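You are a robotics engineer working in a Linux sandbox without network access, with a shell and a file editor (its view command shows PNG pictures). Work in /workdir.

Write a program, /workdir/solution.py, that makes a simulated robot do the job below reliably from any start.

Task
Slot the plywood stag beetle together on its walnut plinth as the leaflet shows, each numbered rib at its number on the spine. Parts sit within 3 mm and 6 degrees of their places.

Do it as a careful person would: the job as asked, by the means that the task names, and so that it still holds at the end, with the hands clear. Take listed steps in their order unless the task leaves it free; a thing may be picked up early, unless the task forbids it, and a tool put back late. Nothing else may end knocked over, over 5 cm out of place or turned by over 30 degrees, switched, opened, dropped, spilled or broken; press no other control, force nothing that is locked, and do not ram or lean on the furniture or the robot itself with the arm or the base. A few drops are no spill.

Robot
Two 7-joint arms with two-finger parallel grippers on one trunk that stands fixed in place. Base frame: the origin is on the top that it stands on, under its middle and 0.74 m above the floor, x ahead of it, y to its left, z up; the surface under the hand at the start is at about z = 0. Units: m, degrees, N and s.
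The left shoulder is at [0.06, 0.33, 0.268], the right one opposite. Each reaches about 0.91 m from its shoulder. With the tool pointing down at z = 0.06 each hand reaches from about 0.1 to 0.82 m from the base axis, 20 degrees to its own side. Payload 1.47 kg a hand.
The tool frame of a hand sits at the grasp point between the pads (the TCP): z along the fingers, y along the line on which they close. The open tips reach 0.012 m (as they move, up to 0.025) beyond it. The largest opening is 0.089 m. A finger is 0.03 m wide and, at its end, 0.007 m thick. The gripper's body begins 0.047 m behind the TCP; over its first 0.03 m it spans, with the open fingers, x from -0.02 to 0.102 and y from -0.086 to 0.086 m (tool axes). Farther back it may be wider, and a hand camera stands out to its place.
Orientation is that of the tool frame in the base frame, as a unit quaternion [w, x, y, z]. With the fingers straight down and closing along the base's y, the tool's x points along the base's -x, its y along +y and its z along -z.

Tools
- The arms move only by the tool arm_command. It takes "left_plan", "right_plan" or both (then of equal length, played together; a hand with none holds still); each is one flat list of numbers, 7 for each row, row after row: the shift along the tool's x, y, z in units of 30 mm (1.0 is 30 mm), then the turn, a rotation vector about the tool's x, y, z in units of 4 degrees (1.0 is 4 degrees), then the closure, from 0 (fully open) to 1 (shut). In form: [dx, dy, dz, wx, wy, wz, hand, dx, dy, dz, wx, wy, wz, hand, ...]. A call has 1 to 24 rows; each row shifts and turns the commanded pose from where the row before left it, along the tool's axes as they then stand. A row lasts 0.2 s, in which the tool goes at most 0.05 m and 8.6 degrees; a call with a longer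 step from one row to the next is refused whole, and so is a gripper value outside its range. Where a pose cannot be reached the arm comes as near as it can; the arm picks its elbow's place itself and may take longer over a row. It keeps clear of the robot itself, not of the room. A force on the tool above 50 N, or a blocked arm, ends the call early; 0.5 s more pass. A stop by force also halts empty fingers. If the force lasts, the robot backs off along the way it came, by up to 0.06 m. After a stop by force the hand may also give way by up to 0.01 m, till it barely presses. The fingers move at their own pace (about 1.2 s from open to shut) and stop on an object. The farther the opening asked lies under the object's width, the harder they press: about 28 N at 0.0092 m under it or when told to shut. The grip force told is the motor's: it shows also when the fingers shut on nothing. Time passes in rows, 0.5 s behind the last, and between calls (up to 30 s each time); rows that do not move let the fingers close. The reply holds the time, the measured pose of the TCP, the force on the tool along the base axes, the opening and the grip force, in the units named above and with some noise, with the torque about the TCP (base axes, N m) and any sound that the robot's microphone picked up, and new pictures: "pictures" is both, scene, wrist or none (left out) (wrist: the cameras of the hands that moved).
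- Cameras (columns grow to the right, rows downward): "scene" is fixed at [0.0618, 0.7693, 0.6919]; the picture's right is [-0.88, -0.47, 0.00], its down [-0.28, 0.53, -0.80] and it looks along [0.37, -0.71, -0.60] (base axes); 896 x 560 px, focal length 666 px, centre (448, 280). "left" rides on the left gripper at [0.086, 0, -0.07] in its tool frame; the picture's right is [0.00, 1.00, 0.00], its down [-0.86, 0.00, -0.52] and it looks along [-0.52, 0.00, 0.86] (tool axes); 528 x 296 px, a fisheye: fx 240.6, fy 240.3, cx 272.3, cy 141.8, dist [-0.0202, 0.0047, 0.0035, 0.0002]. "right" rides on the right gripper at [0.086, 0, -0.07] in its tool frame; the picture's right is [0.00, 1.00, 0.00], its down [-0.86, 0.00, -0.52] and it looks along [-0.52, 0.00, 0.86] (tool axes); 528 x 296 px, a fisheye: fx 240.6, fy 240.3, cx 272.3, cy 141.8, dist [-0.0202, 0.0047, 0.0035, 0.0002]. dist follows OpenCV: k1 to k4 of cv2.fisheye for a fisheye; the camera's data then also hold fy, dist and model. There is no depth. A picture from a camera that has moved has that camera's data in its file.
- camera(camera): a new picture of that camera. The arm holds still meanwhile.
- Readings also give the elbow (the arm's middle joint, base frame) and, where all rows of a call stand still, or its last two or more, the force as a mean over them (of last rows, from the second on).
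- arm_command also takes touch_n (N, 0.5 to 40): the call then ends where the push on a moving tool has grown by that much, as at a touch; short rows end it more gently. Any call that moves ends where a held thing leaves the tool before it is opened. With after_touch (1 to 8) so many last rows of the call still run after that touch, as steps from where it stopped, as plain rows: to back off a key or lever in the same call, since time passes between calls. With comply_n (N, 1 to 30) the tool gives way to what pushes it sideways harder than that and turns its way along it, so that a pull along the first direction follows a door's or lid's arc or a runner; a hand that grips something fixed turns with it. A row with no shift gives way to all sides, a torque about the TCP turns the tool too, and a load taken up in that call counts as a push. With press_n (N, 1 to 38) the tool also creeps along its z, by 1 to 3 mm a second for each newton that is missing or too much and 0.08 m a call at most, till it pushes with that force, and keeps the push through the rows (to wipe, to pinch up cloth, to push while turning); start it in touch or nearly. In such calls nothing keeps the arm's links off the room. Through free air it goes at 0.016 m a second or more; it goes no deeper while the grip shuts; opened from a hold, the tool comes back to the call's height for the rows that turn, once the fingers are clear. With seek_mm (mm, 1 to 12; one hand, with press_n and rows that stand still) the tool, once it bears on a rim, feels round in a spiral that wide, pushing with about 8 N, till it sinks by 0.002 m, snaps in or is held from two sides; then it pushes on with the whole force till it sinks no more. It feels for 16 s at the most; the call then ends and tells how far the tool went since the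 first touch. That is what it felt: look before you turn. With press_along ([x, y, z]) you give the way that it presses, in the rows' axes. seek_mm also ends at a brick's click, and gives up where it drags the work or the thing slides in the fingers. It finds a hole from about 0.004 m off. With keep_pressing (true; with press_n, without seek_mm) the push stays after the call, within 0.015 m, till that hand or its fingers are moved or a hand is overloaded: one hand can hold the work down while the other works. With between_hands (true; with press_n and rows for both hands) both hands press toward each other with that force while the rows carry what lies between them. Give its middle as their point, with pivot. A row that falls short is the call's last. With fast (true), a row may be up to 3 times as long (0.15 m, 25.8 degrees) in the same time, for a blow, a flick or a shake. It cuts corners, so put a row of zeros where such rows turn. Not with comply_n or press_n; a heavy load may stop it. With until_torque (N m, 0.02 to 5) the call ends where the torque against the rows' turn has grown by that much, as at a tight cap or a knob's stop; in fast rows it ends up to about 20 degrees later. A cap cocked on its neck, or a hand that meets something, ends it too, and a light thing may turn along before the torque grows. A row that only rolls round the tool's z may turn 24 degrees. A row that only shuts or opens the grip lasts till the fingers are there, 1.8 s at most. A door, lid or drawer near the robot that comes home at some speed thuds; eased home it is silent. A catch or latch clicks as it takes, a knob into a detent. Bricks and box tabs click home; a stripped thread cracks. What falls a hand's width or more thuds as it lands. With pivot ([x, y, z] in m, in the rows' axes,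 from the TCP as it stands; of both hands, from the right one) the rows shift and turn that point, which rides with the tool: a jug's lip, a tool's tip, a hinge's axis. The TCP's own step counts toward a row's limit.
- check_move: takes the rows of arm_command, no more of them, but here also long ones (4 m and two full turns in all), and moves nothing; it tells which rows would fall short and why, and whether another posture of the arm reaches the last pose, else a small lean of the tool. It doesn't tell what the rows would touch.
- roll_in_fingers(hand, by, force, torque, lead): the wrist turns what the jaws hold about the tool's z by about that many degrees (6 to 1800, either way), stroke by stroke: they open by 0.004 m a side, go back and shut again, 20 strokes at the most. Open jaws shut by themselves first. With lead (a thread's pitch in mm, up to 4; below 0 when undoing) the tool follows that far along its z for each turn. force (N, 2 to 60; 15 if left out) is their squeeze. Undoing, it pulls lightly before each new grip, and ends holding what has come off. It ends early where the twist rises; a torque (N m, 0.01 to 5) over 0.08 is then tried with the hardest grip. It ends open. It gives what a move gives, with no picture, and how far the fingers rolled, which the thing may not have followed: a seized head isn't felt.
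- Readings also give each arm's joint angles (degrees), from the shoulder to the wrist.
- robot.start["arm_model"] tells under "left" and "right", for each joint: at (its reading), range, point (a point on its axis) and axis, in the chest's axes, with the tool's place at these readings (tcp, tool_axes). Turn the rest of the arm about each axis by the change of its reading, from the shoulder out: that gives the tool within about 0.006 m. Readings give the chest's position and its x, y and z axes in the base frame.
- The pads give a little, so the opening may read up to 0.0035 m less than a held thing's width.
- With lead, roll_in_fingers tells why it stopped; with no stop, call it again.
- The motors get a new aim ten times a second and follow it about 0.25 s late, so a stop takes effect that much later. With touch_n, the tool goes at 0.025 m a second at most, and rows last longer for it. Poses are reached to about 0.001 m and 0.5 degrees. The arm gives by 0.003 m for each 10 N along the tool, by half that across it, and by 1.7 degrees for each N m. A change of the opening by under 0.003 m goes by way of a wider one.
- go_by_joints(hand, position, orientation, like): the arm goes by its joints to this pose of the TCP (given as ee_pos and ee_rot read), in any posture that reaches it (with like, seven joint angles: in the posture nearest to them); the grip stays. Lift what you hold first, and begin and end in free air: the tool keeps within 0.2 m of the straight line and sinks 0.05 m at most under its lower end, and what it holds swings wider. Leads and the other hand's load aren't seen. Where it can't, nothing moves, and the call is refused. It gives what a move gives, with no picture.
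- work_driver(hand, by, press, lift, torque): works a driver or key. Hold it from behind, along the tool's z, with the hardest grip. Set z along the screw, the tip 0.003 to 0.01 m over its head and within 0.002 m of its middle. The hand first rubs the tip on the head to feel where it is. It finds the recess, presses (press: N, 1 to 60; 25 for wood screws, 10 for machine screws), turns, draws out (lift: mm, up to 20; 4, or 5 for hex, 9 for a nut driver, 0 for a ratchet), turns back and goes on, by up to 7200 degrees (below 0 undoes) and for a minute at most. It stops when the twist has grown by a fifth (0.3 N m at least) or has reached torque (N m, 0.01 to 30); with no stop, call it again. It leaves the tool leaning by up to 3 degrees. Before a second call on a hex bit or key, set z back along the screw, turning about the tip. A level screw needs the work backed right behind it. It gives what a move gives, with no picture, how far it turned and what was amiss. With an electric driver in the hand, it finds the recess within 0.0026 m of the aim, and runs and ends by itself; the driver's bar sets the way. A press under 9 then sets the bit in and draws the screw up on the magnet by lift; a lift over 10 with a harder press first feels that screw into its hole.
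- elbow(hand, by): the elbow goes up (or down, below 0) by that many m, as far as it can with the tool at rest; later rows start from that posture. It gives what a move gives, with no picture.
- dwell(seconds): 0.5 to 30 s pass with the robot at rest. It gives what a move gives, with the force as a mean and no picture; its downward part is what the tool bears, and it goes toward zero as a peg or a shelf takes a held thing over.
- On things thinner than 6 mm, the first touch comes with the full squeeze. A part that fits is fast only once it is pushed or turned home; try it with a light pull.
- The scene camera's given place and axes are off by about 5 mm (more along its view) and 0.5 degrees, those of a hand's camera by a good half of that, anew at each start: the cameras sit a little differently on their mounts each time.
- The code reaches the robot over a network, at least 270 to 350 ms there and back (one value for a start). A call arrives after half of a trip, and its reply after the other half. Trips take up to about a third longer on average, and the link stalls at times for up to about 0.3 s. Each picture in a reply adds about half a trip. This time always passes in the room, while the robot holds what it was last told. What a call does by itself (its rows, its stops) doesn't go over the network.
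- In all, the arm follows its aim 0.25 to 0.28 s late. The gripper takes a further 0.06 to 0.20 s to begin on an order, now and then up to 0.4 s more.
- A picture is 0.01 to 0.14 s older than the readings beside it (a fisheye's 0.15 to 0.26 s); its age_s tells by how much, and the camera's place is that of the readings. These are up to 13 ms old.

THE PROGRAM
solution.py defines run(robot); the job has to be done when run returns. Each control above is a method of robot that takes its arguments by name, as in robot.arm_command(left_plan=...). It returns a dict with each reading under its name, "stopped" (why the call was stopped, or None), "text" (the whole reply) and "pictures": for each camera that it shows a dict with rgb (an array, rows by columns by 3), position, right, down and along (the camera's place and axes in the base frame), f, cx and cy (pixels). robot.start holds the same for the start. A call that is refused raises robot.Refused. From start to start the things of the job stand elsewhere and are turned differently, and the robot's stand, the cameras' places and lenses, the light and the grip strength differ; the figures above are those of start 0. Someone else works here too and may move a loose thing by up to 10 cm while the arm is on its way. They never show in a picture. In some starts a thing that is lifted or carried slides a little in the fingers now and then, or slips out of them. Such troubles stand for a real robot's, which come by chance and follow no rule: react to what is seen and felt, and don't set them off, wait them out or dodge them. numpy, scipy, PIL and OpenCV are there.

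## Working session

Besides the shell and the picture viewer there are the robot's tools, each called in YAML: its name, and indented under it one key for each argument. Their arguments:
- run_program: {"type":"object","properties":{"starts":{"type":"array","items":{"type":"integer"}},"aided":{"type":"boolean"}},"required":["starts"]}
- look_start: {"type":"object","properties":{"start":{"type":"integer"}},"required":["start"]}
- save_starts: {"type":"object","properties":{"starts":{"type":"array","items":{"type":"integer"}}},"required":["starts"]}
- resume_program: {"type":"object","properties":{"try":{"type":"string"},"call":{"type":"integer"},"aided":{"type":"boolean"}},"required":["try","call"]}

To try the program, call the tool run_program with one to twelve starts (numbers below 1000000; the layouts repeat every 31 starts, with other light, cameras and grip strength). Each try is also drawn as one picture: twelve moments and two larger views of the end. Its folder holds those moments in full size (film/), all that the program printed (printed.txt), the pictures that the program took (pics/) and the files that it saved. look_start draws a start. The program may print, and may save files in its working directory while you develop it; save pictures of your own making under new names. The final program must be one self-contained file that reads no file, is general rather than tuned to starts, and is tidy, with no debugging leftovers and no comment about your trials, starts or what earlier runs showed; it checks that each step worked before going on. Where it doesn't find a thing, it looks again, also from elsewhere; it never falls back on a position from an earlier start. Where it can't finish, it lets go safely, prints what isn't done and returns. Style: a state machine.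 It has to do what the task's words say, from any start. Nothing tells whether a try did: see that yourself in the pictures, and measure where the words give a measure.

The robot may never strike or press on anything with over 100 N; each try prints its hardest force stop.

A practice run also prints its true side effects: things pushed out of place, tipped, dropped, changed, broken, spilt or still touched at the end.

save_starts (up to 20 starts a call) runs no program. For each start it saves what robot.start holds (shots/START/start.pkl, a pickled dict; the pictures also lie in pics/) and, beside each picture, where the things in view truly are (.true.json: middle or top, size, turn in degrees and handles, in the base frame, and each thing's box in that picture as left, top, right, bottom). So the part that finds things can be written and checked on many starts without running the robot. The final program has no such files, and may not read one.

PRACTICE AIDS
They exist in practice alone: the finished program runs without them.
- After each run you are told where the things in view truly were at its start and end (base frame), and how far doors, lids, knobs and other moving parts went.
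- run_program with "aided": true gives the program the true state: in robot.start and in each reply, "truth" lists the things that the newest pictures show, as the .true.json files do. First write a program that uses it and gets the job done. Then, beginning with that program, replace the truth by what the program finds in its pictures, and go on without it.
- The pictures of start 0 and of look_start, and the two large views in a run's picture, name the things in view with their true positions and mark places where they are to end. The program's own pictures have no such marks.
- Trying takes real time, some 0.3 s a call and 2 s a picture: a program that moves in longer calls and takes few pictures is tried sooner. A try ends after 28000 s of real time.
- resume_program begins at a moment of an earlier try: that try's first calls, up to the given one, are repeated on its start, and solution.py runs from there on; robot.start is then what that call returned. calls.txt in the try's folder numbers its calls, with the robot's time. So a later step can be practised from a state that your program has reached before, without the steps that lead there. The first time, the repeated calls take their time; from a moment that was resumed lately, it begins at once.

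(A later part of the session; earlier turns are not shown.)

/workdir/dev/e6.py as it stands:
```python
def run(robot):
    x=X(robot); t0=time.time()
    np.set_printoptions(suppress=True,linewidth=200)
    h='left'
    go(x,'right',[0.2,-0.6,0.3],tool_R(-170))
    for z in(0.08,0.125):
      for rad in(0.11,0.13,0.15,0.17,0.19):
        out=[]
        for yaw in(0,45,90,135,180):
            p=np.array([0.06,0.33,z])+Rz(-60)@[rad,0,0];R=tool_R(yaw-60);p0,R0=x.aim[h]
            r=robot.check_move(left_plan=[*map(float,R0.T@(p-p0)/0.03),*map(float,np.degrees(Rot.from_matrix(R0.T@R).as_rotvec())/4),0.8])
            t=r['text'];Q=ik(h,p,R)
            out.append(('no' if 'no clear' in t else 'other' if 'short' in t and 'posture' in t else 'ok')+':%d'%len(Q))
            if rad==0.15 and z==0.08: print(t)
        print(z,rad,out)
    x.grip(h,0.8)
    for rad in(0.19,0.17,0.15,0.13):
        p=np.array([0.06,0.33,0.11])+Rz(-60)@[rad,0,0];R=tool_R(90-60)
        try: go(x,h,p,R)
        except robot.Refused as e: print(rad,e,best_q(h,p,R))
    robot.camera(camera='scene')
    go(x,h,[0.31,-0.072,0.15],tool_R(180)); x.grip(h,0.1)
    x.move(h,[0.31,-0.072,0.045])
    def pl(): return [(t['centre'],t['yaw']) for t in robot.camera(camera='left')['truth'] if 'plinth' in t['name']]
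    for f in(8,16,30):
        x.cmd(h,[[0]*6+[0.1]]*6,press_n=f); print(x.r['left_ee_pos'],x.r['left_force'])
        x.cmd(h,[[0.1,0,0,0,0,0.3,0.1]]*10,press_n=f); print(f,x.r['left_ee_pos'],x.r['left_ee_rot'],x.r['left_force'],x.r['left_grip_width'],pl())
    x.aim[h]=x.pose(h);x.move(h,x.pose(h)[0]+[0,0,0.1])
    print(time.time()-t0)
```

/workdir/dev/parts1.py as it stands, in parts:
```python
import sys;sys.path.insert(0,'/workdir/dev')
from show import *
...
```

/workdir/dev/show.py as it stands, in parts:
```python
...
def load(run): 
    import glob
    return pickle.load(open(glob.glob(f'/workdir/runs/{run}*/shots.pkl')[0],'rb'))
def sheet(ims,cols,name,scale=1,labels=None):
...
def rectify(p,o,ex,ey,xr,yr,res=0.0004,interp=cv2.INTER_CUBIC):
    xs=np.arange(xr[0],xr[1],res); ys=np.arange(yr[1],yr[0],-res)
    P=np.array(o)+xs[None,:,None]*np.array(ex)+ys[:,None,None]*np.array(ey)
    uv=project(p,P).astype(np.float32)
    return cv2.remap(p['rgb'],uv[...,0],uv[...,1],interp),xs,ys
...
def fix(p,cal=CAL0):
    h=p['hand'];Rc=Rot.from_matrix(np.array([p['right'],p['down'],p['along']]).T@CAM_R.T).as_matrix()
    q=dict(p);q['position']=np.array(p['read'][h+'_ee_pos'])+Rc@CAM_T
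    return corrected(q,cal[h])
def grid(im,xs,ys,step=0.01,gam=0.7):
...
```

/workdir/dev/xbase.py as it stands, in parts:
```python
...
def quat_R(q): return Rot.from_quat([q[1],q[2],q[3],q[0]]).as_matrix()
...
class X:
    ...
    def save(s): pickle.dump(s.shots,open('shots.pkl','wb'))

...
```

```bash
cd /workdir
mkdir -p src && python -c "
import sys; sys.path.insert(0,'dev')
from show import *
S=load('009'); d={p['tag']:p for p in S}
log=pickle.load(open('runs/009_start0/log.pkl','rb'))
ims=[]
for t in ('spine a-0.06','spine a0.06'):
    p=fix(d[t]); tp=np.array(p['read']['right_ee_pos']);R=quat_R(p['read']['right_ee_rot'])
    im,xs,ys=rectify(p,tp+[0,0.003,-0.0745],R[:,0],-R[:,2],(-0.135,0.135),(-0.008,0.08),0.00018)
    ims.append(grid(im,xs,ys))
sheet(ims,1,'a')
S=load('007'); d={p['tag']:p for p in S}
sheet([(255*(d[t]['rgb'][20:220,60:320]/255)**0.5).astype(np.uint8) for t in ('g0','g0.3','g0.6','g0.8','g1','closed side')],3,'b',2)
"
```

```text
(no output)
```

View /workdir/pics/a.png

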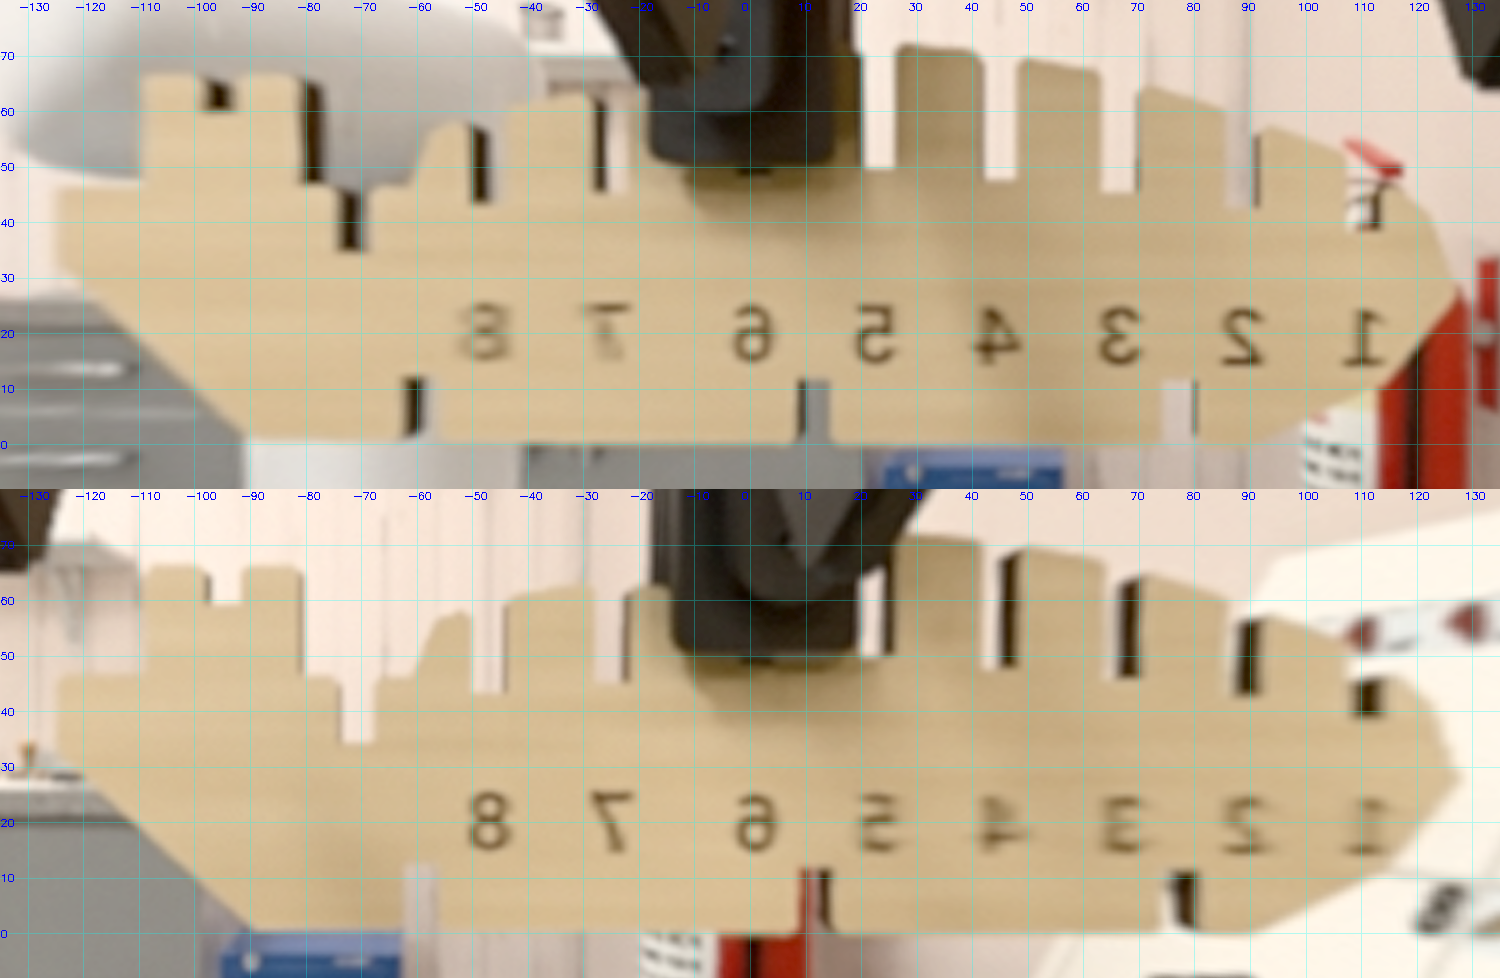

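```bash
cd /workdir && cat > src/a_head.py <<'E'
"""Slots the plywood stag beetle together on its plinth, in the leaflet's order.

Every thing is found by fitting its known shape to the hand cameras' pictures. Each part is picked,
checked in the fingers, pressed home under force control and looked at again before the next one.
Lengths are millimetres, angles degrees, poses 4x4 matrices in the base frame.
"""
import math
from collections import namedtuple
from functools import lru_cache

import cv2
import numpy as np
from scipy.spatial.transform import Rotation


# ---------------------------------------------------------------- poses

def shift(x=0.0, y=0.0, z=0.0):
    pose = np.eye(4)
    pose[:3, 3] = x, y, z
    return pose


def turn(x=0.0, y=0.0, z=0.0):
    """The pose of a rotation vector."""
    pose = np.eye(4)
    pose[:3, :3] = cv2.Rodrigues(np.radians([x, y, z]))[0]
    return pose


def inverse(pose):
    return np.linalg.inv(pose)


def apply(pose, points):
    return np.asarray(points, float) @ pose[:3, :3].T + pose[:3, 3]


def rotation_vector(pose):
    return Rotation.from_matrix(pose[:3, :3]).as_rotvec(degrees=True)


def separation(a, b):
    """Distance and angle between two poses."""
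    between = inverse(a) @ b
    return np.linalg.norm(between[:3, 3]), np.linalg.norm(rotation_vector(between))


def heading(pose):
    return math.degrees(math.atan2(pose[1, 0], pose[0, 0]))


def unit(vectors):
    return vectors / (np.linalg.norm(vectors, axis=-1, keepdims=True) + 1e-12)


def wrap(angle):
    return (angle + 180) % 360 - 180


DOWN = turn(y=180)


E
cat > src/b_shapes.py <<'E'
# ---------------------------------------------------------------- solids

TABLE, PLY, BURNT, WALNUT = (140, 148, 152), (215, 175, 118), (52, 32, 18), (120, 75, 55)
RED, DARK_RED, BLACK, GREY = (115, 28, 14), (62, 20, 10), (36, 27, 18), (60, 50, 46)
YELLOW, PAPER, UNKNOWN = (215, 160, 15), (190, 182, 168), (235, 235, 235)
SHADED_PLY = (170, 130, 72)


class Prism:
    """Closed loops (an outline and its holes) in the xy plane of a frame, extruded along its z."""

    def __init__(self, loops, thickness, frame, face, rim, spacing=3.0):
        self.loops = [np.array(loop, float) for loop in loops]
        self.half, self.frame, self.face, self.rim = thickness / 2, frame, face, rim
        self.start = np.vstack(self.loops)
        self.side = np.vstack([np.roll(loop, -1, 0) - loop for loop in self.loops])
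        self.low = np.r_[self.start.min(0), -self.half]
        self.high = np.r_[self.start.max(0), self.half]
        self.spacing = spacing

    def edges(self):
        """Points along the edges of both faces, with the edges' directions."""
        points, tangents = [], []
        for start, side in zip(self.start, self.side):
            length = np.linalg.norm(side)
            count = max(round(length / self.spacing), length > 1.5)
            for k in range(count):
                for w in (-self.half, self.half):
                    points.append((*(start + side * (k + 0.5) / count), w))
                    tangents.append((*side / length, 0))
        return apply(self.frame, points), np.array(tangents) @ self.frame[:3, :3].T

    def cast(self, origin, rays):
        """For rays in the prism's frame: which of them hit, how far away, and whether on a face."""
        with np.errstate(divide="ignore", invalid="ignore"):
            a, b = (self.low - 0.01 - origin) / rays, (self.high + 0.01 - origin) / rays
            enter, leave = np.maximum(np.minimum(a, b).max(1), 0), np.maximum(a, b).min(1)
            index = np.flatnonzero(enter < leave)
            flat, enter, leave = rays[index, :2], enter[index], leave[index]
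            offset = self.start - origin[:2]
            cross = flat @ (self.side[:, ::-1] * (1, -1)).T
            along = flat @ (offset[:, ::-1] * (-1, 1)).T / cross
            depth = (offset[:, 0] * self.side[:, 1] - offset[:, 1] * self.side[:, 0]) / cross
        crossing = (along >= 0) & (along < 1) & (depth > enter[:, None])
        on_face = crossing.sum(1) % 2 == 1
        depth = np.where(on_face, enter, np.where(crossing, depth, np.inf).min(1))
        hit = depth < leave
        return index[hit], depth[hit], on_face[hit]


class Thing:
    """A rigid body of prisms, placed relative to what carries it (None: the table)."""

    def __init__(self, name, prisms):
        self.name, self.prisms = name, prisms
        self.parent, self.local = None, None
        self.points, self.tangents = (np.vstack(column) for column in zip(*(p.edges() for p in prisms)))
        self.low, self.high = self.points.min(0), self.points.max(0)
        self.middle = (self.low + self.high) / 2

    @property
    def pose(self):
        return self.local if self.parent is None else self.parent.pose @ self.local

    @property
    def known(self):
        return self.local is not None and (self.parent is None or self.parent.known)

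    @property
    def centre(self):
        return apply(self.pose, self.middle)

    def attach(self, parent, pose):
        self.parent = parent
        self.local = pose if parent is None else inverse(parent.pose) @ pose


def rectangle(x, y, length, width, radius=0.0):
    corners = []
    for quarter, (sx, sy) in enumerate(((1, 1), (-1, 1), (-1, -1), (1, -1))):
        for angle in np.radians(90 * quarter + np.linspace(0, 90, 4 if radius else 1)):
            corners.append((x + sx * (length / 2 - radius) + radius * math.cos(angle),
                            y + sy * (width / 2 - radius) + radius * math.sin(angle)))
    return corners


def circle(x, y, radius):
    return [(x + radius * math.cos(a), y + radius * math.sin(a)) for a in np.radians(range(0, 360, 36))]


def dome(width, height):
    angles = np.radians(np.linspace(180, 0, 21))
    return np.c_[width / 2 * np.cos(angles), height * np.sin(angles)]


def mirrored(half):
    """A line symmetric about x = 0, from its half at positive x."""
    return [(-x, y) for x, y in half[::-1]] + list(half)


def notched(line, notches):
    """Cuts slots, each (x, floor), into a line that runs toward positive x."""
    line = np.array(line, float)
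    for x, floor in notches:
        a, b = x - 3.15, x + 3.15
        rim_a, rim_b = np.interp((a, b), *line.T)
        slot = (a, rim_a), (a, floor), (b, floor), (b, rim_b)
        line = np.vstack([line[line[:, 0] < a], slot, line[line[:, 0] > b]])
    return line


def upright(bottom, top, face, rim):
    """A standing sheet of plywood between two lines: x along it, y through it, z up."""
    return [Prism([np.vstack([bottom, np.array(top)[::-1]])], 6, turn(x=90), face, rim)]


def lying(loops, low, high, face, rim, spacing=3.0):
    return Prism(loops, high - low, shift(z=(low + high) / 2), face, rim, spacing)


def tip_reach(gap):
    """How far the finger tips reach beyond the TCP at an opening."""
    return math.sqrt(55 ** 2 - (gap / 2 - 9) ** 2) - 30


@lru_cache(None)
def hand_boxes(gap):
    """The hand as boxes (low corner, high corner) in the tool frame, at an opening."""
    inner, tip = gap / 2, tip_reach(gap)
    finger = [((-16, inner, tip - 7), (16, inner + 7, tip)),
              ((-16, inner, tip - 38), (16, inner + 11, tip - 7)),
              ((-19, inner, tip - 53), (19, inner + 22, tip - 38)),
              ((-20, inner / 2, -80), (20, min(inner + 49, 86), tip - 53))]
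    other = [((low[0], -high[1], low[2]), (high[0], -low[1], high[2])) for low, high in finger]
    body = [((-20, -45, -77), (20, 45, -47)), ((-38, -52, -160), (38, 52, -77)),
            ((-60, -25, -120), (-38, 25, -85)), ((38, -16, -150), (106, 16, -72))]
    return np.array(finger + other + body, float)


E
cat > src/c_kit.py <<'E'
# ---------------------------------------------------------------- the kit

Grasp = namedtuple("Grasp", "tool width cost")   # the tool's pose in the part's frame

SPINE = shift(5, 0, 46)   # the spine's place on the plinth
ACROSS = turn(z=90)
RACK_FLOOR = 6

# name: place along the plinth, foot from the middle, place in the rack
ARCHES = {"wide": (-72, 52, (63, 98)), "medium": (-6, 46, (-63, 102)), "narrow": (65, 40, (63, 58))}
# number: place along the spine, width, height, depth of the slot, place in the rack
RIBS = {1: (-110, 44, 32, 13, (-63, -68)), 2: (-88, 68, 40, 17, (63, -62)),
        3: (-66, 84, 47, 20, (-63, 0)), 4: (-44, 94, 51, 22, (-63, 68)),
        5: (-22, 100, 53, 24, (63, 18)), 6: (0, 88, 51, 22, (-63, 34)),
        7: (26, 78, 44, 19, (63, -22)), 8: (48, 62, 40, 17, (-63, -34))}


class Part(Thing):
    """A piece of the model: where it is kept, where it goes (on the plinth) and how it may be held."""

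    def __init__(self, name, prisms, rack, seat, goal, stroke, grasps, symmetry=180):
        super().__init__(name, prisms)
        self.parent, self.local = rack, seat
        self.goal, self.stroke, self.grasps = goal, stroke, grasps
        self.turns = [turn(z=angle) for angle in range(0, 360, symmetry)]


def grasp(x, z, lean=0, cost=0.0, width=6, frame=np.eye(4)):
    """A grasp from above with the middle of the finger tips at (x, z), leaning toward positive x."""
    tool = frame @ shift(x, 0, z) @ turn(y=lean) @ DOWN @ shift(z=-tip_reach(width))
    return Grasp(tool, width, cost + abs(lean) / 10)


def beside_slot(z):
    """Grasps that leave the middle of a cross piece free for the spine."""
    return [grasp(side * (21 - lean / 15), z + lean / 5, side * lean) for side in (1, -1) for lean in (0, 15, 30)]


def make_plinth():
    holes = [rectangle(x, side * foot, 6.3, 10.3) for x, foot, _ in ARCHES.values() for side in (1, -1)]
    holes.append(rectangle(-5, -63, 40.3, 6.3))
    return Thing("plinth", [lying([rectangle(0, 0, 228, 154, 8)], 0, 12, BLACK, BLACK, 10),
                            lying([rectangle(0, 0, 220, 146, 8), *holes], 12, 24, WALNUT, BURNT, 6)])


def make_rack(name, holes):
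    outline = rectangle(0, 0, 260, 250, 10)
    return Thing(name, [lying([outline, *holes], 0, 18, PLY, BURNT, 9)])


def make_arch(name, rack):
    x, foot, seat = ARCHES[name]
    under = [(15, 34), (15, 42), (foot - 12, 50), (foot - 5, 19), (foot - 5, 0), (foot + 5, 0)]
    over = [(15, 58), (15, 50), (foot - 11, 59), (foot - 5, 56), (foot + 5, 19)]
    top = mirrored([(3.15, 46), (3.15, 58), *over])
    return Part(name + " leg arch", upright(mirrored(under), top, BLACK, BLACK), rack, shift(*seat, RACK_FLOOR),
                shift(x, 0, 12) @ ACROSS, 12, [grasp(0, 37, lean) for lean in (0, 15, -15, 30, -30)])


def make_spine(rack):
    bottom = [(-127, 28), (-113, 11), (-91, 0), (91, 0), (126, 33)]
    top = [(-122, 41), (-114, 47), (-107, 52), (-92, 57), (-85, 60), (-70, 64.5), (-63, 67), (-48, 69.5),
           (-41, 71), (-26, 72.5), (-19, 72.5), (-4, 71), (4, 70), (12, 65), (16, 63), (30, 63), (44, 61),
           (51, 58), (58, 56), (62, 46), (81.9, 46), (82, 66), (110, 66), (110.1, 46), (126, 46)]
    bottom = notched(bottom, [(x - SPINE[0, 3], 12) for x, _, _ in ARCHES.values()])
    top = notched(top, [(x, 26 + depth) for x, _, _, depth, _ in RIBS.values()] + [(72, 34), (96, 60)])
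    return Part("spine", upright(bottom, top, SHADED_PLY, BURNT), rack, shift(1.5, 100, RACK_FLOOR),
                SPINE, 24, [grasp(-8, 44, lean) for lean in (0, 15, -15)], 360)


def make_rib(number, rack):
    x, width, height, depth, seat = RIBS[number]
    bottom = notched([(-width / 2, 0), (width / 2, 0)], [(0, depth)])
    top = notched(dome(width, height)[1:-1], [(-20, 21), (20, 21)] if 2 <= number <= 5 else [])
    colours = (RED, DARK_RED) if number <= 6 else (BLACK, BLACK)
    return Part(f"rib {number}", upright(bottom, top, *colours), rack, shift(*seat, RACK_FLOOR),
                SPINE @ shift(x, 0, 26) @ ACROSS, height - 4, beside_slot(max(height - 27, 14.5)))


def make_neck():
    bottom = notched(mirrored([(15, 0), (19.5, 2), (22.5, 6), (24, 12)]), [(0, 12)])
    return Part("neck", upright(bottom, mirrored([(24, 24)]), SHADED_PLY, BURNT), None, None,
                SPINE @ shift(72, 0, 22) @ ACROSS, 24, beside_slot(9))


def make_rail(side, rack):
    bottom = notched([(-45, 0), (45, 0)], [(x, 6) for x in (-33, -11, 11, 33)])
    grasps = [grasp(x, 33, lean) for x in (-11, 11) for lean in (0, 1.4 * x, 2.7 * x)]
    return Part(f"{'left' if side > 0 else 'right'} wing rail", upright(bottom, dome(90, 40)[1:-1], SHADED_PLY, BURNT),
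                rack, shift(-62 * side, 55, RACK_FLOOR), SPINE @ shift(-55, 20 * side, 41), 34, grasps)


def make_head(rack):
    half = [(-32, 20), (-30, 25), (-25, 27), (30, 27), (36, 25), (55, 29), (78, 23), (88, 8), (85, 4), (74, 16),
            (64, 19), (60, 11), (54, 20), (42, 15), (36, 8)]
    outline = half + [(x, -y) for x, y in half[::-1]]
    holes = [rectangle(0, 0, 28.3, 6.3), circle(24, 15, 2.7), circle(24, -15, 2.7)]
    return Part("head", [lying([outline, *holes], 0, 6, GREY, BLACK)], rack, shift(-58.3, -72, 24),
                SPINE @ shift(96, 0, 46), 20, [grasp(12, -3, lean, width=54) for lean in (0, 15, -15)], 360)


def make_eye(side):
    tiers = (2.5, 0, 5), (6.5, 5, 17), (4.5, 17, 20)
    prisms = [lying([circle(0, 0, radius)], low, high, YELLOW, YELLOW) for radius, low, high in tiers]
    grasps = [grasp(x, 8, lean, abs(x) / 8, 13) for x in (0, 8) for lean in (0, 20)]
    return Part(f"{'left' if side > 0 else 'right'} eye", prisms, None, None,
                SPINE @ shift(120, 15 * side, 47), 5, grasps, 30)


def make_plate(rack):
    prisms = upright(mirrored([(20, 0), (20, 12), (38, 12)]), mirrored([(38, 32)]), SHADED_PLY, BURNT)
    grasps = [grasp(x, 17, lean, width=76, frame=turn(z=-90)) for x, lean in ((8, 10), (4, 20))]
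    return Part("title plate", prisms, rack, shift(-62, 10, RACK_FLOOR), shift(-5, -63, 12), 12, grasps, 360)


def make_feeler(rack):
    under = [(13, 0), (13, 4), (29, 9), (41, 23), (45, 25), (46.5, 29)]
    over = [(13, 14.5), (13, 10), (25, 14), (36.5, 27), (37.5, 32), (41.5, 33.5), (45, 32)]
    prisms = upright(notched(mirrored(under), [(0, 6)]), mirrored(over), BLACK, BLACK)
    grasps = [grasp(side * 38, 14.5 + lean / 4, side * lean) for side in (1, -1) for lean in (0, 15, 30)]
    return Part("feeler", prisms, rack, shift(63, -102, RACK_FLOOR), SPINE @ shift(96, 0, 54) @ ACROSS, 12, grasps)


class Kit:
    """All that stands on the table; the parts are listed in the leaflet's order."""

    def __init__(self):
        slots = [(*seat, 2 * foot + 10) for _, foot, seat in ARCHES.values()]
        slots += [(*seat, width) for _, width, _, _, seat in RIBS.values()] + [(63, -102, 64), (-63, -102, 48)]
        ribs = make_rack("rack of the ribs", [rectangle(x, y, length + 0.6, 6.4) for x, y, length in slots])
        slots = (1.5, 100, 220), (62, 55, 90), (-62, 55, 90), (-62, 10, 40), (50, 5, 5), (95, 5, 5)
        rest = make_rack("rack of the spine", [rectangle(x, y, length + 0.6, 6.4) for x, y, length in slots])
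        self.plinth, self.racks = make_plinth(), [ribs, rest]
        self.spine, self.neck, self.head = make_spine(rest), make_neck(), make_head(rest)
        self.eyes = [make_eye(1), make_eye(-1)]
        self.parts = [*(make_arch(name, ribs) for name in ARCHES), self.spine,
                      *(make_rib(number, ribs) for number in RIBS), self.neck,
                      make_rail(1, rest), make_rail(-1, rest), self.head, *self.eyes,
                      make_plate(rest), make_feeler(ribs)]

    def things(self):
        return [thing for thing in (self.plinth, *self.racks, *self.parts) if thing.known]

    def on(self, carrier):
        return [part for part in self.parts if part.parent is carrier and part.known]


E
cat > src/d_vision.py <<'E'
# ---------------------------------------------------------------- cameras and model fitting

CAMERA_MOUNT = np.array([[0, -0.8563, -0.5165, 86], [1, 0, 0, 0], [0, -0.5165, 0.8563, -70], [0, 0, 0, 1]])
LENS_ANGLE = 1.06   # radians from the axis within which the fisheye shows a picture


@lru_cache(None)
def hand_prisms(gap):
    """The hand, a little enlarged, as something that hides things from a camera."""
    return [lying([rectangle(*(low + high)[:2] / 2, *(high - low)[:2] + (4, 1))], low[2], high[2] + 2, None, None)
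            for low, high in hand_boxes(gap)[:-1]]


class View:
    """A hand camera's picture, with where both hands were when it was taken."""

    def __init__(self, arm, picture, hands):
        self.arm, self.tool, self.hands = arm, arm.pose, hands
        self.image = picture["rgb"].astype(np.float32)
        self.focal = np.array([picture["f"], picture["fy"]])
        self.centre = np.array([picture["cx"], picture["cy"]])
        self.distortion = np.r_[picture["dist"][::-1], 1]

    @property
    def pose(self):
        return self.tool @ self.arm.camera.local

    def project(self, points):
        seen = apply(inverse(self.pose), points)
        radius = np.hypot(seen[..., 0], seen[..., 1]) + 1e-9
        angle = np.minimum(np.arctan2(radius, seen[..., 2]), 1.5)
        scale = angle * np.polyval(self.distortion, angle ** 2) / radius
        return seen[..., :2] * scale[..., None] * self.focal + self.centre

    def rays(self, pixels):
        flat = (pixels - self.centre) / self.focal
        bent = np.linalg.norm(flat, axis=-1, keepdims=True) + 1e-9
        angle = bent
        for _ in range(3):
            angle = bent / np.polyval(self.distortion, angle ** 2)
        return np.concatenate([flat / bent * np.sin(angle), np.cos(angle)], -1) @ self.pose[:3, :3].T

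    def shows(self, pixels, margin=3):
        """Which pixels lie in the lens's circle and above the gripper's body."""
        angle = np.linalg.norm((pixels - self.centre) / self.focal, axis=-1)
        last = np.array(self.image.shape[1::-1]) - (1, 24) - margin
        return (angle < LENS_ANGLE) & (pixels > margin).all(-1) & (pixels < last).all(-1)

    def colours(self, pixels):
        pixels = pixels.astype(np.float32)
        return cv2.remap(self.image, pixels[..., 0], pixels[..., 1], cv2.INTER_CUBIC, borderMode=cv2.BORDER_REPLICATE)

    def render(self, pixels, things):
        """What the pixels should show: distance and colour (NaN on a hand, UNKNOWN off the table)."""
        origin, rays = self.pose[:3, 3], self.rays(pixels.reshape(-1, 2))
        depth = np.full(len(rays), np.inf)
        colour = np.where(rays[:, 2:] < -0.3, TABLE, UNKNOWN).astype(float)
        solids = [(thing.pose, thing.prisms) for thing in things]
        for pose, prisms in solids + [(tool, hand_prisms(round(gap))) for tool, gap in self.hands]:
            for prism in prisms:
                into = inverse(pose @ prism.frame)
                index, distance, on_face = prism.cast(apply(into, origin), rays @ into[:3, :3].T)
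                nearer = distance < depth[index]
                depth[index[nearer]] = distance[nearer]
                colour[index[nearer]] = np.where(on_face[nearer, None], prism.face, prism.rim) if prism.face else np.nan
        return depth.reshape(pixels.shape[:-1]), colour.reshape(*pixels.shape[:-1], 3)


class Edges:
    """A thing's visible edge points in one view, each with how well the picture matches across the edge."""

    STEP, SPAN = 0.5, 6   # a profile has 2 * SPAN + 1 samples, STEP pixels apart

    def __init__(self, view, thing, things, reach):
        self.view, self.thing = view, thing
        points = apply(thing.pose, thing.points)
        pixels = view.project(points)
        along = view.project(points + thing.tangents @ thing.pose[:3, :3].T) - pixels
        distance = np.linalg.norm(points - view.pose[:3, 3], axis=1)
        keep = np.flatnonzero(view.shows(pixels, 5) & (np.linalg.norm(along, axis=1) * distance > 60))
        keep = keep[view.render(pixels[keep], things)[0] > distance[keep] - 0.7]
        normals = unit(along[keep])[:, ::-1] * (1, -1)
        expected = view.render(self.across(pixels[keep], normals, 4 * self.SPAN + 1.5, self.STEP / 4), things)[1]
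        unknown = (expected[..., 2] == UNKNOWN[2]).any(1)
        middle = expected.shape[1] // 2
        contrast = np.linalg.norm(expected[:, middle + 1] - expected[:, middle - 2], axis=1)
        usable = (contrast > 35) & ~np.isnan(expected).any((1, 2))
        keep = keep[usable]
        self.points, self.pixels, self.normals = thing.points[keep], pixels[keep], normals[usable]
        self.reach = round(reach / self.STEP)
        self.scores = np.zeros((0, 2 * self.reach + 1))
        if len(keep):
            expected = expected[usable].reshape(len(keep), -1, 4, 3).mean(2)
            seen = view.colours(self.across(self.pixels, self.normals, self.SPAN + self.reach, self.STEP))
            self.scores = self.correlate(expected, seen, unknown[usable])

    @staticmethod
    def across(pixels, normals, count, step):
        return pixels[:, None] + normals[:, None] * (np.arange(-count, count + 0.1) * step)[:, None]

    @staticmethod
    def correlate(expected, seen, unknown):
        """Normalised correlation of the colour slopes; against an unknown background, of either sign."""
        pattern = np.diff(cv2.GaussianBlur(expected, (9, 1), 1.5, borderType=cv2.BORDER_REPLICATE), axis=1)
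        pattern[unknown] = pattern[unknown].mean(2, keepdims=True)
        strength = np.sqrt((pattern ** 2).sum((1, 2)))[:, None]
        windows = np.lib.stride_tricks.sliding_window_view(np.diff(seen, axis=1), pattern.shape[1], axis=1)
        channels = np.einsum("nsck,nkc->nsc", windows, pattern)
        product = np.where(unknown[:, None], np.sqrt(3 * (channels ** 2).sum(2)), channels.sum(2))
        floor = np.where(unknown[:, None], 6, 3 + 0.12 * strength)
        return product / strength / np.sqrt((windows ** 2).sum((2, 3)) + floor ** 2)

    def offsets(self):
        """How far the edges have moved across themselves since the profiles were taken, in pixels."""
        return ((self.view.project(apply(self.thing.pose, self.points)) - self.pixels) * self.normals).sum(1)


class Fit:
    """Moves the free things (or cameras) until the edges of the watched things match the views.

    free maps each to its uncertainty: shifts along and turns about its own axes, through its middle.
    """

    def __init__(self, views, things, watched, free):
        self.views, self.things, self.watched = views, things, watched
        self.origins = {body: body.local for body in free}
        self.sigma = np.concatenate(list(free.values())).astype(float)
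        self.axes = np.flatnonzero(self.sigma)
        self.value = np.zeros(len(self.axes))   # in units of the uncertainty
        self.agreement = {}

    def place(self, value):
        twists = np.zeros(len(self.sigma))
        twists[self.axes] = value * self.sigma[self.axes]
        for (body, origin), twist in zip(self.origins.items(), twists.reshape(-1, 6)):
            body.local = origin @ shift(*(twist[:3] + body.middle)) @ turn(*twist[3:]) @ shift(*-body.middle)

    def undo(self):
        self.place(0 * self.value)

    def run(self, reaches=(6, 2)):
        for number, reach in enumerate(reaches):
            edges = [Edges(view, thing, self.things, reach) for view in self.views for thing in self.watched]
            scores = np.vstack([e.scores for e in edges])
            owners = np.repeat([self.watched.index(e.thing) for e in edges], [len(e.scores) for e in edges])
            slopes = np.zeros((len(scores), len(self.axes)))
            for axis, nudge in enumerate(0.01 * np.eye(len(self.axes))):
                self.place(self.value + nudge)
                slopes[:, axis] = np.concatenate([e.offsets() for e in edges]) / 0.01
            step = self.search(scores, slopes) if number == 0 and reach > 2 else 0 * self.value
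            step, matched = self.polish(scores, slopes, step)
            self.value = self.value + step
            self.place(self.value)
            self.agreement = {thing: matched[owners == k] for k, thing in enumerate(self.watched)}
        return self

    def search(self, scores, slopes):
        """The step with the best total score, by ever finer random sampling."""
        random, best = np.random.default_rng(0), 0 * self.value
        rows = np.arange(0, len(scores), 1 + len(scores) // 400)
        if not len(rows):
            return best
        for spread, blur in ((1.2, 2.5), (0.5, 1.5), (0.2, 1), (0.07, 0.5)):
            merit = cv2.GaussianBlur(np.clip(scores[rows], 0, 1) ** 2, (13, 1), blur)
            merit = np.pad(merit, ((0, 0), (1, 1)), constant_values=0.05)
            trials = np.vstack([best, best + spread * random.standard_normal((1500, len(best)))])
            columns = np.rint(trials @ slopes[rows].T / Edges.STEP).astype(int) + merit.shape[1] // 2
            total = merit[np.arange(len(rows)), np.clip(columns, 0, merit.shape[1] - 1)].mean(1)
            best = trials[np.argmax(total - 0.003 * ((trials + self.value) ** 2).sum(1))]
        return best

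    def polish(self, scores, slopes, step):
        """Robust least squares on the nearest peaks of the scores; also tells which edges then match."""
        before, peak, after = scores[:, :-2], scores[:, 1:-1], scores[:, 2:]
        columns = np.arange(peak.shape[1]) - peak.shape[1] // 2
        places = (columns + 0.5 * (after - before) / np.maximum(2 * peak - before - after, 1e-6)) * Edges.STEP
        places = np.where((peak > before) & (peak >= after) & (peak > 0.5), places, 99)
        rows = np.arange(len(scores))
        for tolerance in (1.5, 1.0, 0.6, 0.5, 0.5):
            misses = places - (slopes @ step)[:, None]
            nearest = np.abs(misses).argmin(1)
            miss = misses[rows, nearest]
            weight = peak[rows, nearest] ** 2 / (1 + (miss / tolerance) ** 2) ** 2 * (np.abs(miss) < 3)
            normal = slopes.T @ (weight[:, None] * slopes) + np.eye(len(step))
            step = step + np.linalg.solve(normal, slopes.T @ (weight * miss) - self.value - step)
        return step, np.abs(miss) < 1

    def support(self, *things):
        """The share of these things' expected edges that the views really show."""
        matched = np.concatenate([self.agreement[thing] for thing in things or self.watched])
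        return matched.sum() / (len(matched) + 2)


E
cat > dev/off.py <<'E'
"""offline helpers: loads src/*.py into one namespace"""
import glob,sys,pickle,time
sys.path.insert(0,'/workdir/dev'); sys.path.insert(0,'/workdir')
for f in sorted(glob.glob('/workdir/src/*.py')): exec(compile(open(f).read(),f,'exec'))
from PIL import Image
np.set_printoptions(suppress=True,precision=2,linewidth=200)
def sheet(ims,cols,name,labels=None):
    h=max(i.shape[0] for i in ims);w=max(i.shape[1] for i in ims)
    rows=-(-len(ims)//cols);o=np.zeros((h*rows,w*cols,3),np.uint8)
    for k,i in enumerate(ims):
        i=np.ascontiguousarray(np.clip(i,0,255).astype(np.uint8))
        if i.ndim==2: i=np.dstack([i]*3)
        if labels: cv2.putText(i,str(labels[k]),(4,14),0,0.5,(0,255,255),1)
        o[k//cols*h:k//cols*h+i.shape[0],k%cols*w:k%cols*w+i.shape[1]]=i
    Image.fromarray(o).save('/workdir/pics/'+name+'.png')
class Obj:
    known=True; middle=np.zeros(3)
    def __init__(s,**k): s.__dict__.update(k)
def read_pose(r,h):
    q=r[h+'_ee_rot'];T=np.eye(4);T[:3,:3]=Rotation.from_quat([*q[1:],q[0]]).as_matrix();T[:3,3]=np.array(r[h+'_ee_pos'])*1000;return T
CAM0={'left':Obj(local=CAMERA_MOUNT@shift(-2.5,-0.55,2.7)@turn(-0.12,0.09,0.06)),'right':Obj(local=CAMERA_MOUNT@shift(-1.22,0.65,-6.7)@turn(0.13,-0.12,-0.26))}
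def mkview(p,cams=CAM0):
    h=p['hand'];r=p['read'];T=read_pose(r,h)
    T[:3,:3]=Rotation.from_matrix(np.array([p['right'],p['down'],p['along']]).T@CAMERA_MOUNT[:3,:3].T).as_matrix()
    v=View(Obj(pose=T,camera=cams[h],side=h),p,[(read_pose(r,s),r[s+'_grip_width']*1000) for s in('left','right')]); v.read=r; v.tag=p.get('tag'); return v
def load(run): return pickle.load(open(glob.glob(f'/workdir/runs/{run}*/shots.pkl')[0],'rb'))
def overlay(v,watched,things,scale=3,crop=None,gam=0.7):
    im=cv2.resize(255*(v.image/255)**gam,None,fx=scale,fy=scale,interpolation=cv2.INTER_CUBIC).clip(0,255).astype(np.uint8)
    P=[]
    for t in watched:
        e=Edges(v,t,things,2); P+=list(v.project(apply(t.pose,t.points)))
        for p,s in zip(e.pixels,e.scores):
            k=s.argmax();c=(0,255,0) if s[k]>0.5 and abs(k-4)<=1 else (0,120,255) if s[k]>0.5 else (255,0,255)
            cv2.circle(im,tuple(int(x) for x in np.round(((p+0.5)*scale-0.5)*16)),20,c,-1,cv2.LINE_AA,4)
    if crop:
        c=(np.min(P,0)+np.max(P,0))/2*scale; x=int(np.clip(c[0]-crop[0]/2,0,im.shape[1]-crop[0]));y=int(np.clip(c[1]-crop[1]/2,0,im.shape[0]-crop[1]))
        im=im[y:y+crop[1],x:x+crop[0]]
    return im
def rendered(v,things):
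    px=np.stack(np.meshgrid(np.arange(528.),np.arange(296.)),-1); return np.nan_to_num(v.render(px,things)[1])
def vec(T): return np.r_[T[:3,3],rotation_vector(T)]
E
cat > dev/t1.py <<'E'
from off import *
kit=Kit(); d={p['tag']:mkview(p) for p in load('007')}
kit.racks[0].local=shift(366+4,294.9-3,0)@turn(z=-91); kit.racks[1].local=shift(465,-379,0)@turn(z=-81)@shift(-1.5,-100); kit.plinth.local=shift(310,-72)@turn(z=-91)
ims=[]
for r,tags in((kit.racks[0],['L top','L obl','feeler','arch']),(kit.racks[1],['R top','head','R top2','spine a','R obl','head side']),(kit.plinth,['R top','R obl','L top'])):
  for tag in tags:
    t=time.time();W=[r]+kit.on(r); f=Fit([d[tag]],kit.things(),W,{r:(4,4,0,0,0,2)}).run()
    print(tag,vec(r.pose),round(f.support(),2),round(time.time()-t,2),[round(float(f.support(w)),2) for w in W])
    if tag in('feeler','head'): ims.append(overlay(d[tag],W,kit.things()))
    f.undo()
sheet(ims,1,'a')
v=d['feeler'];sheet([v.image,rendered(v,kit.things())],2,'b')
E
cd dev && python t1.py
```

```text
Traceback (most recent call last):
  File "/workdir/dev/t1.py", line 2, in <module>
    kit=Kit(); d={p['tag']:mkview(p) for p in load('007')}
  File "/workdir/src/c_kit.py", line 133, in __init__
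    self.plinth, self.racks = make_plinth(), [ribs, rest]
                              ~~~~~~~~~~~^^
  File "/workdir/src/c_kit.py", line 42, in make_plinth
    return Thing("plinth", [lying([rectangle(0, 0, 228, 154, 8)], 0, 12, BLACK, BLACK, 10),
  File "/workdir/src/b_shapes.py", line 57, in __init__
    self.points, self.tangents = (np.vstack(column) for column in zip(*(p.edges() for p in prisms)))
                                                                  ~~~^^^^^^^^^^^^^^^^^^^^^^^^^^^^^^
  File "/workdir/src/b_shapes.py", line 57, in <genexpr>
    self.points, self.tangents = (np.vstack(column) for column in zip(*(p.edges() for p in prisms)))
                                                                        ~~~~~~~^^
  File "/workdir/src/b_shapes.py", line 27, in edges
    for k in range(count):
             ~~~~~^^^^^^^
TypeError: 'numpy.bool' object cannot be interpreted as an integer
```

View /workdir/pics/a.png

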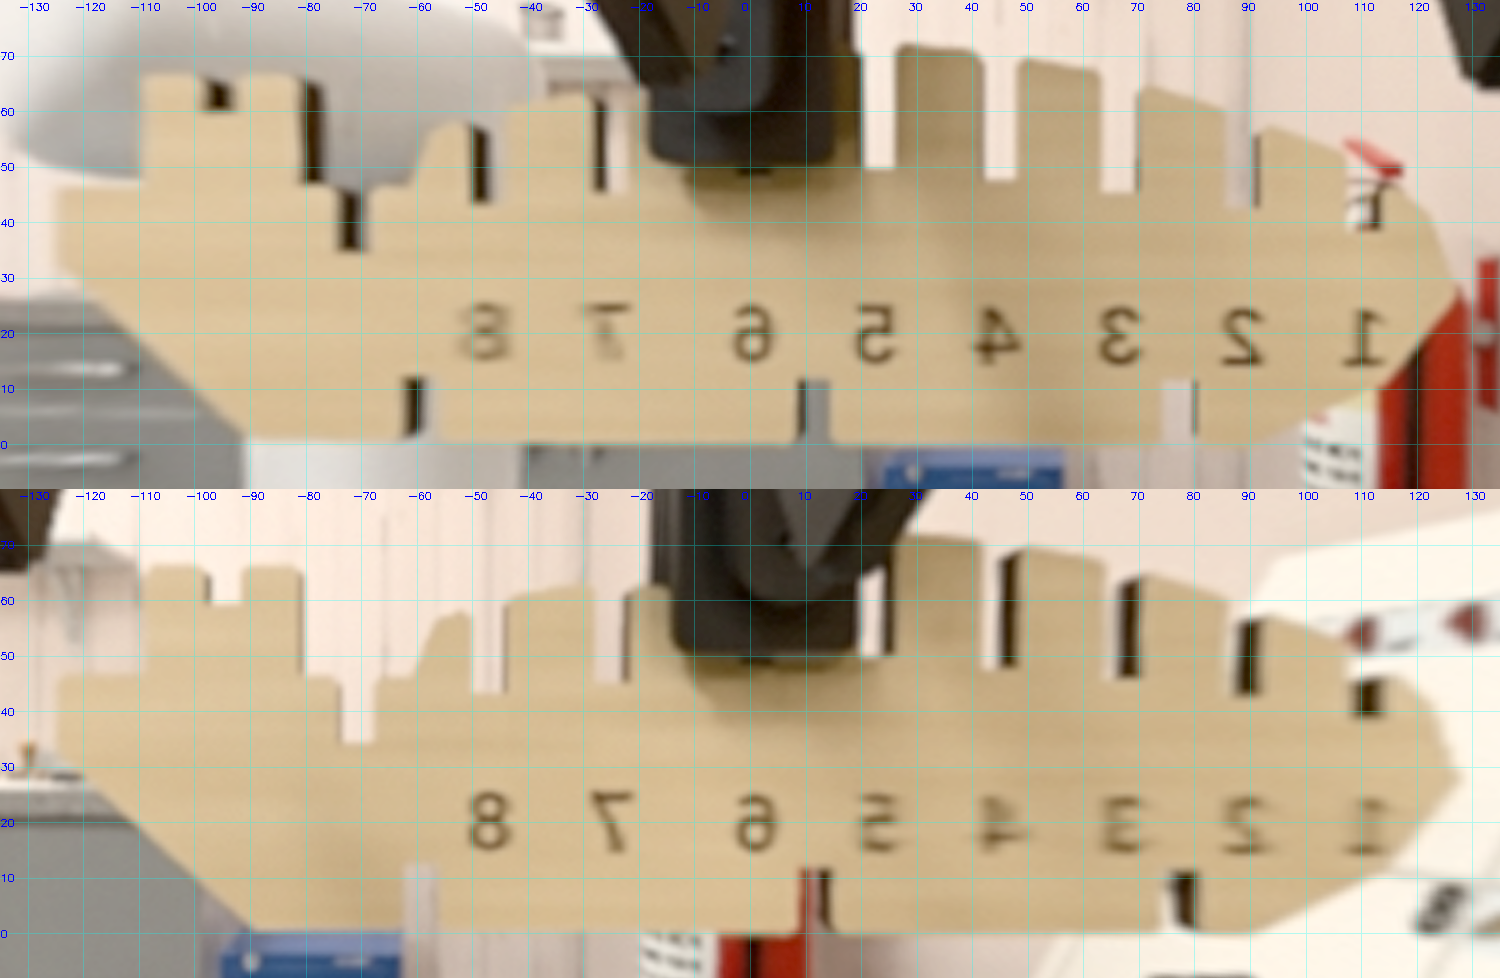

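```bash
cd /workdir && sed -i 's/count = max(round(length \/ self.spacing), length > 1.5)/count = max(round(length \/ self.spacing), int(length > 1.5))/' src/b_shapes.py && cd dev && python t1.py
```

```text
L top [365.97 294.69   0.    -0.    -0.   -92.65] 0.85 0.85 [0.84, 0.97, 0.97, 0.91, 0.63, 0.65, 0.68, 0.87, 0.86, 0.75, 0.91, 0.85, 0.96]
L obl [366.02 294.79   0.    -0.    -0.   -92.65] 0.87 0.88 [0.87, 0.97, 0.97, 0.98, 0.66, 0.62, 0.82, 0.76, 0.91, 0.77, 0.94, 0.68, 0.96]
feeler [365.56 294.6    0.    -0.    -0.   -92.64] 0.69 0.78 [0.38, 0.97, 0.68, 0.84, 0.66, 0.64, 0.8, 0.88, 0.65, 0.56, 0.51, 0.85, 0.72]
arch [365.61 294.95   0.    -0.    -0.   -92.57] 0.75 0.6 [0.35, 0.88, 0.94, 0.91, 0.0, 0.0, 0.4, 0.88, 0.74, 0.78, 0.0, 0.0, 0.0]
R top [ 366.1 -393.     0.     0.     0.   -81.1] 0.64 0.49 [0.57, 0.85, 0.92, 0.91, 0.36, 0.6]
head [ 365.99 -392.48    0.      0.      0.    -80.91] 0.5 0.25 [0.6, 0.0, 0.0, 0.0, 0.35, 0.83]
R top2 [ 366.08 -392.82    0.      0.      0.    -81.11] 0.6 0.45 [0.45, 0.84, 0.93, 0.89, 0.34, 0.62]
spine a [ 365.77 -392.79    0.      0.      0.    -81.18] 0.65 0.38 [0.16, 0.79, 0.42, 0.45, 0.0, 0.83]
R obl [ 365.61 -392.84    0.      0.      0.    -81.35] 0.7 0.53 [0.64, 0.82, 0.7, 0.57, 0.55, 0.87]
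head side [ 365.78 -391.93    0.      0.      0.    -81.52] 0.55 0.44 [0.42, 0.86, 0.55, 0.0, 0.21, 0.84]
R top [309.67 -71.89   0.    -0.    -0.   -91.03] 0.97 0.14 [0.97]
R obl [309.48 -72.35   0.    -0.    -0.   -91.02] 0.93 0.16 [0.93]
L top [310.21 -71.81   0.    -0.    -0.   -91.12] 0.93 0.12 [0.93]
```

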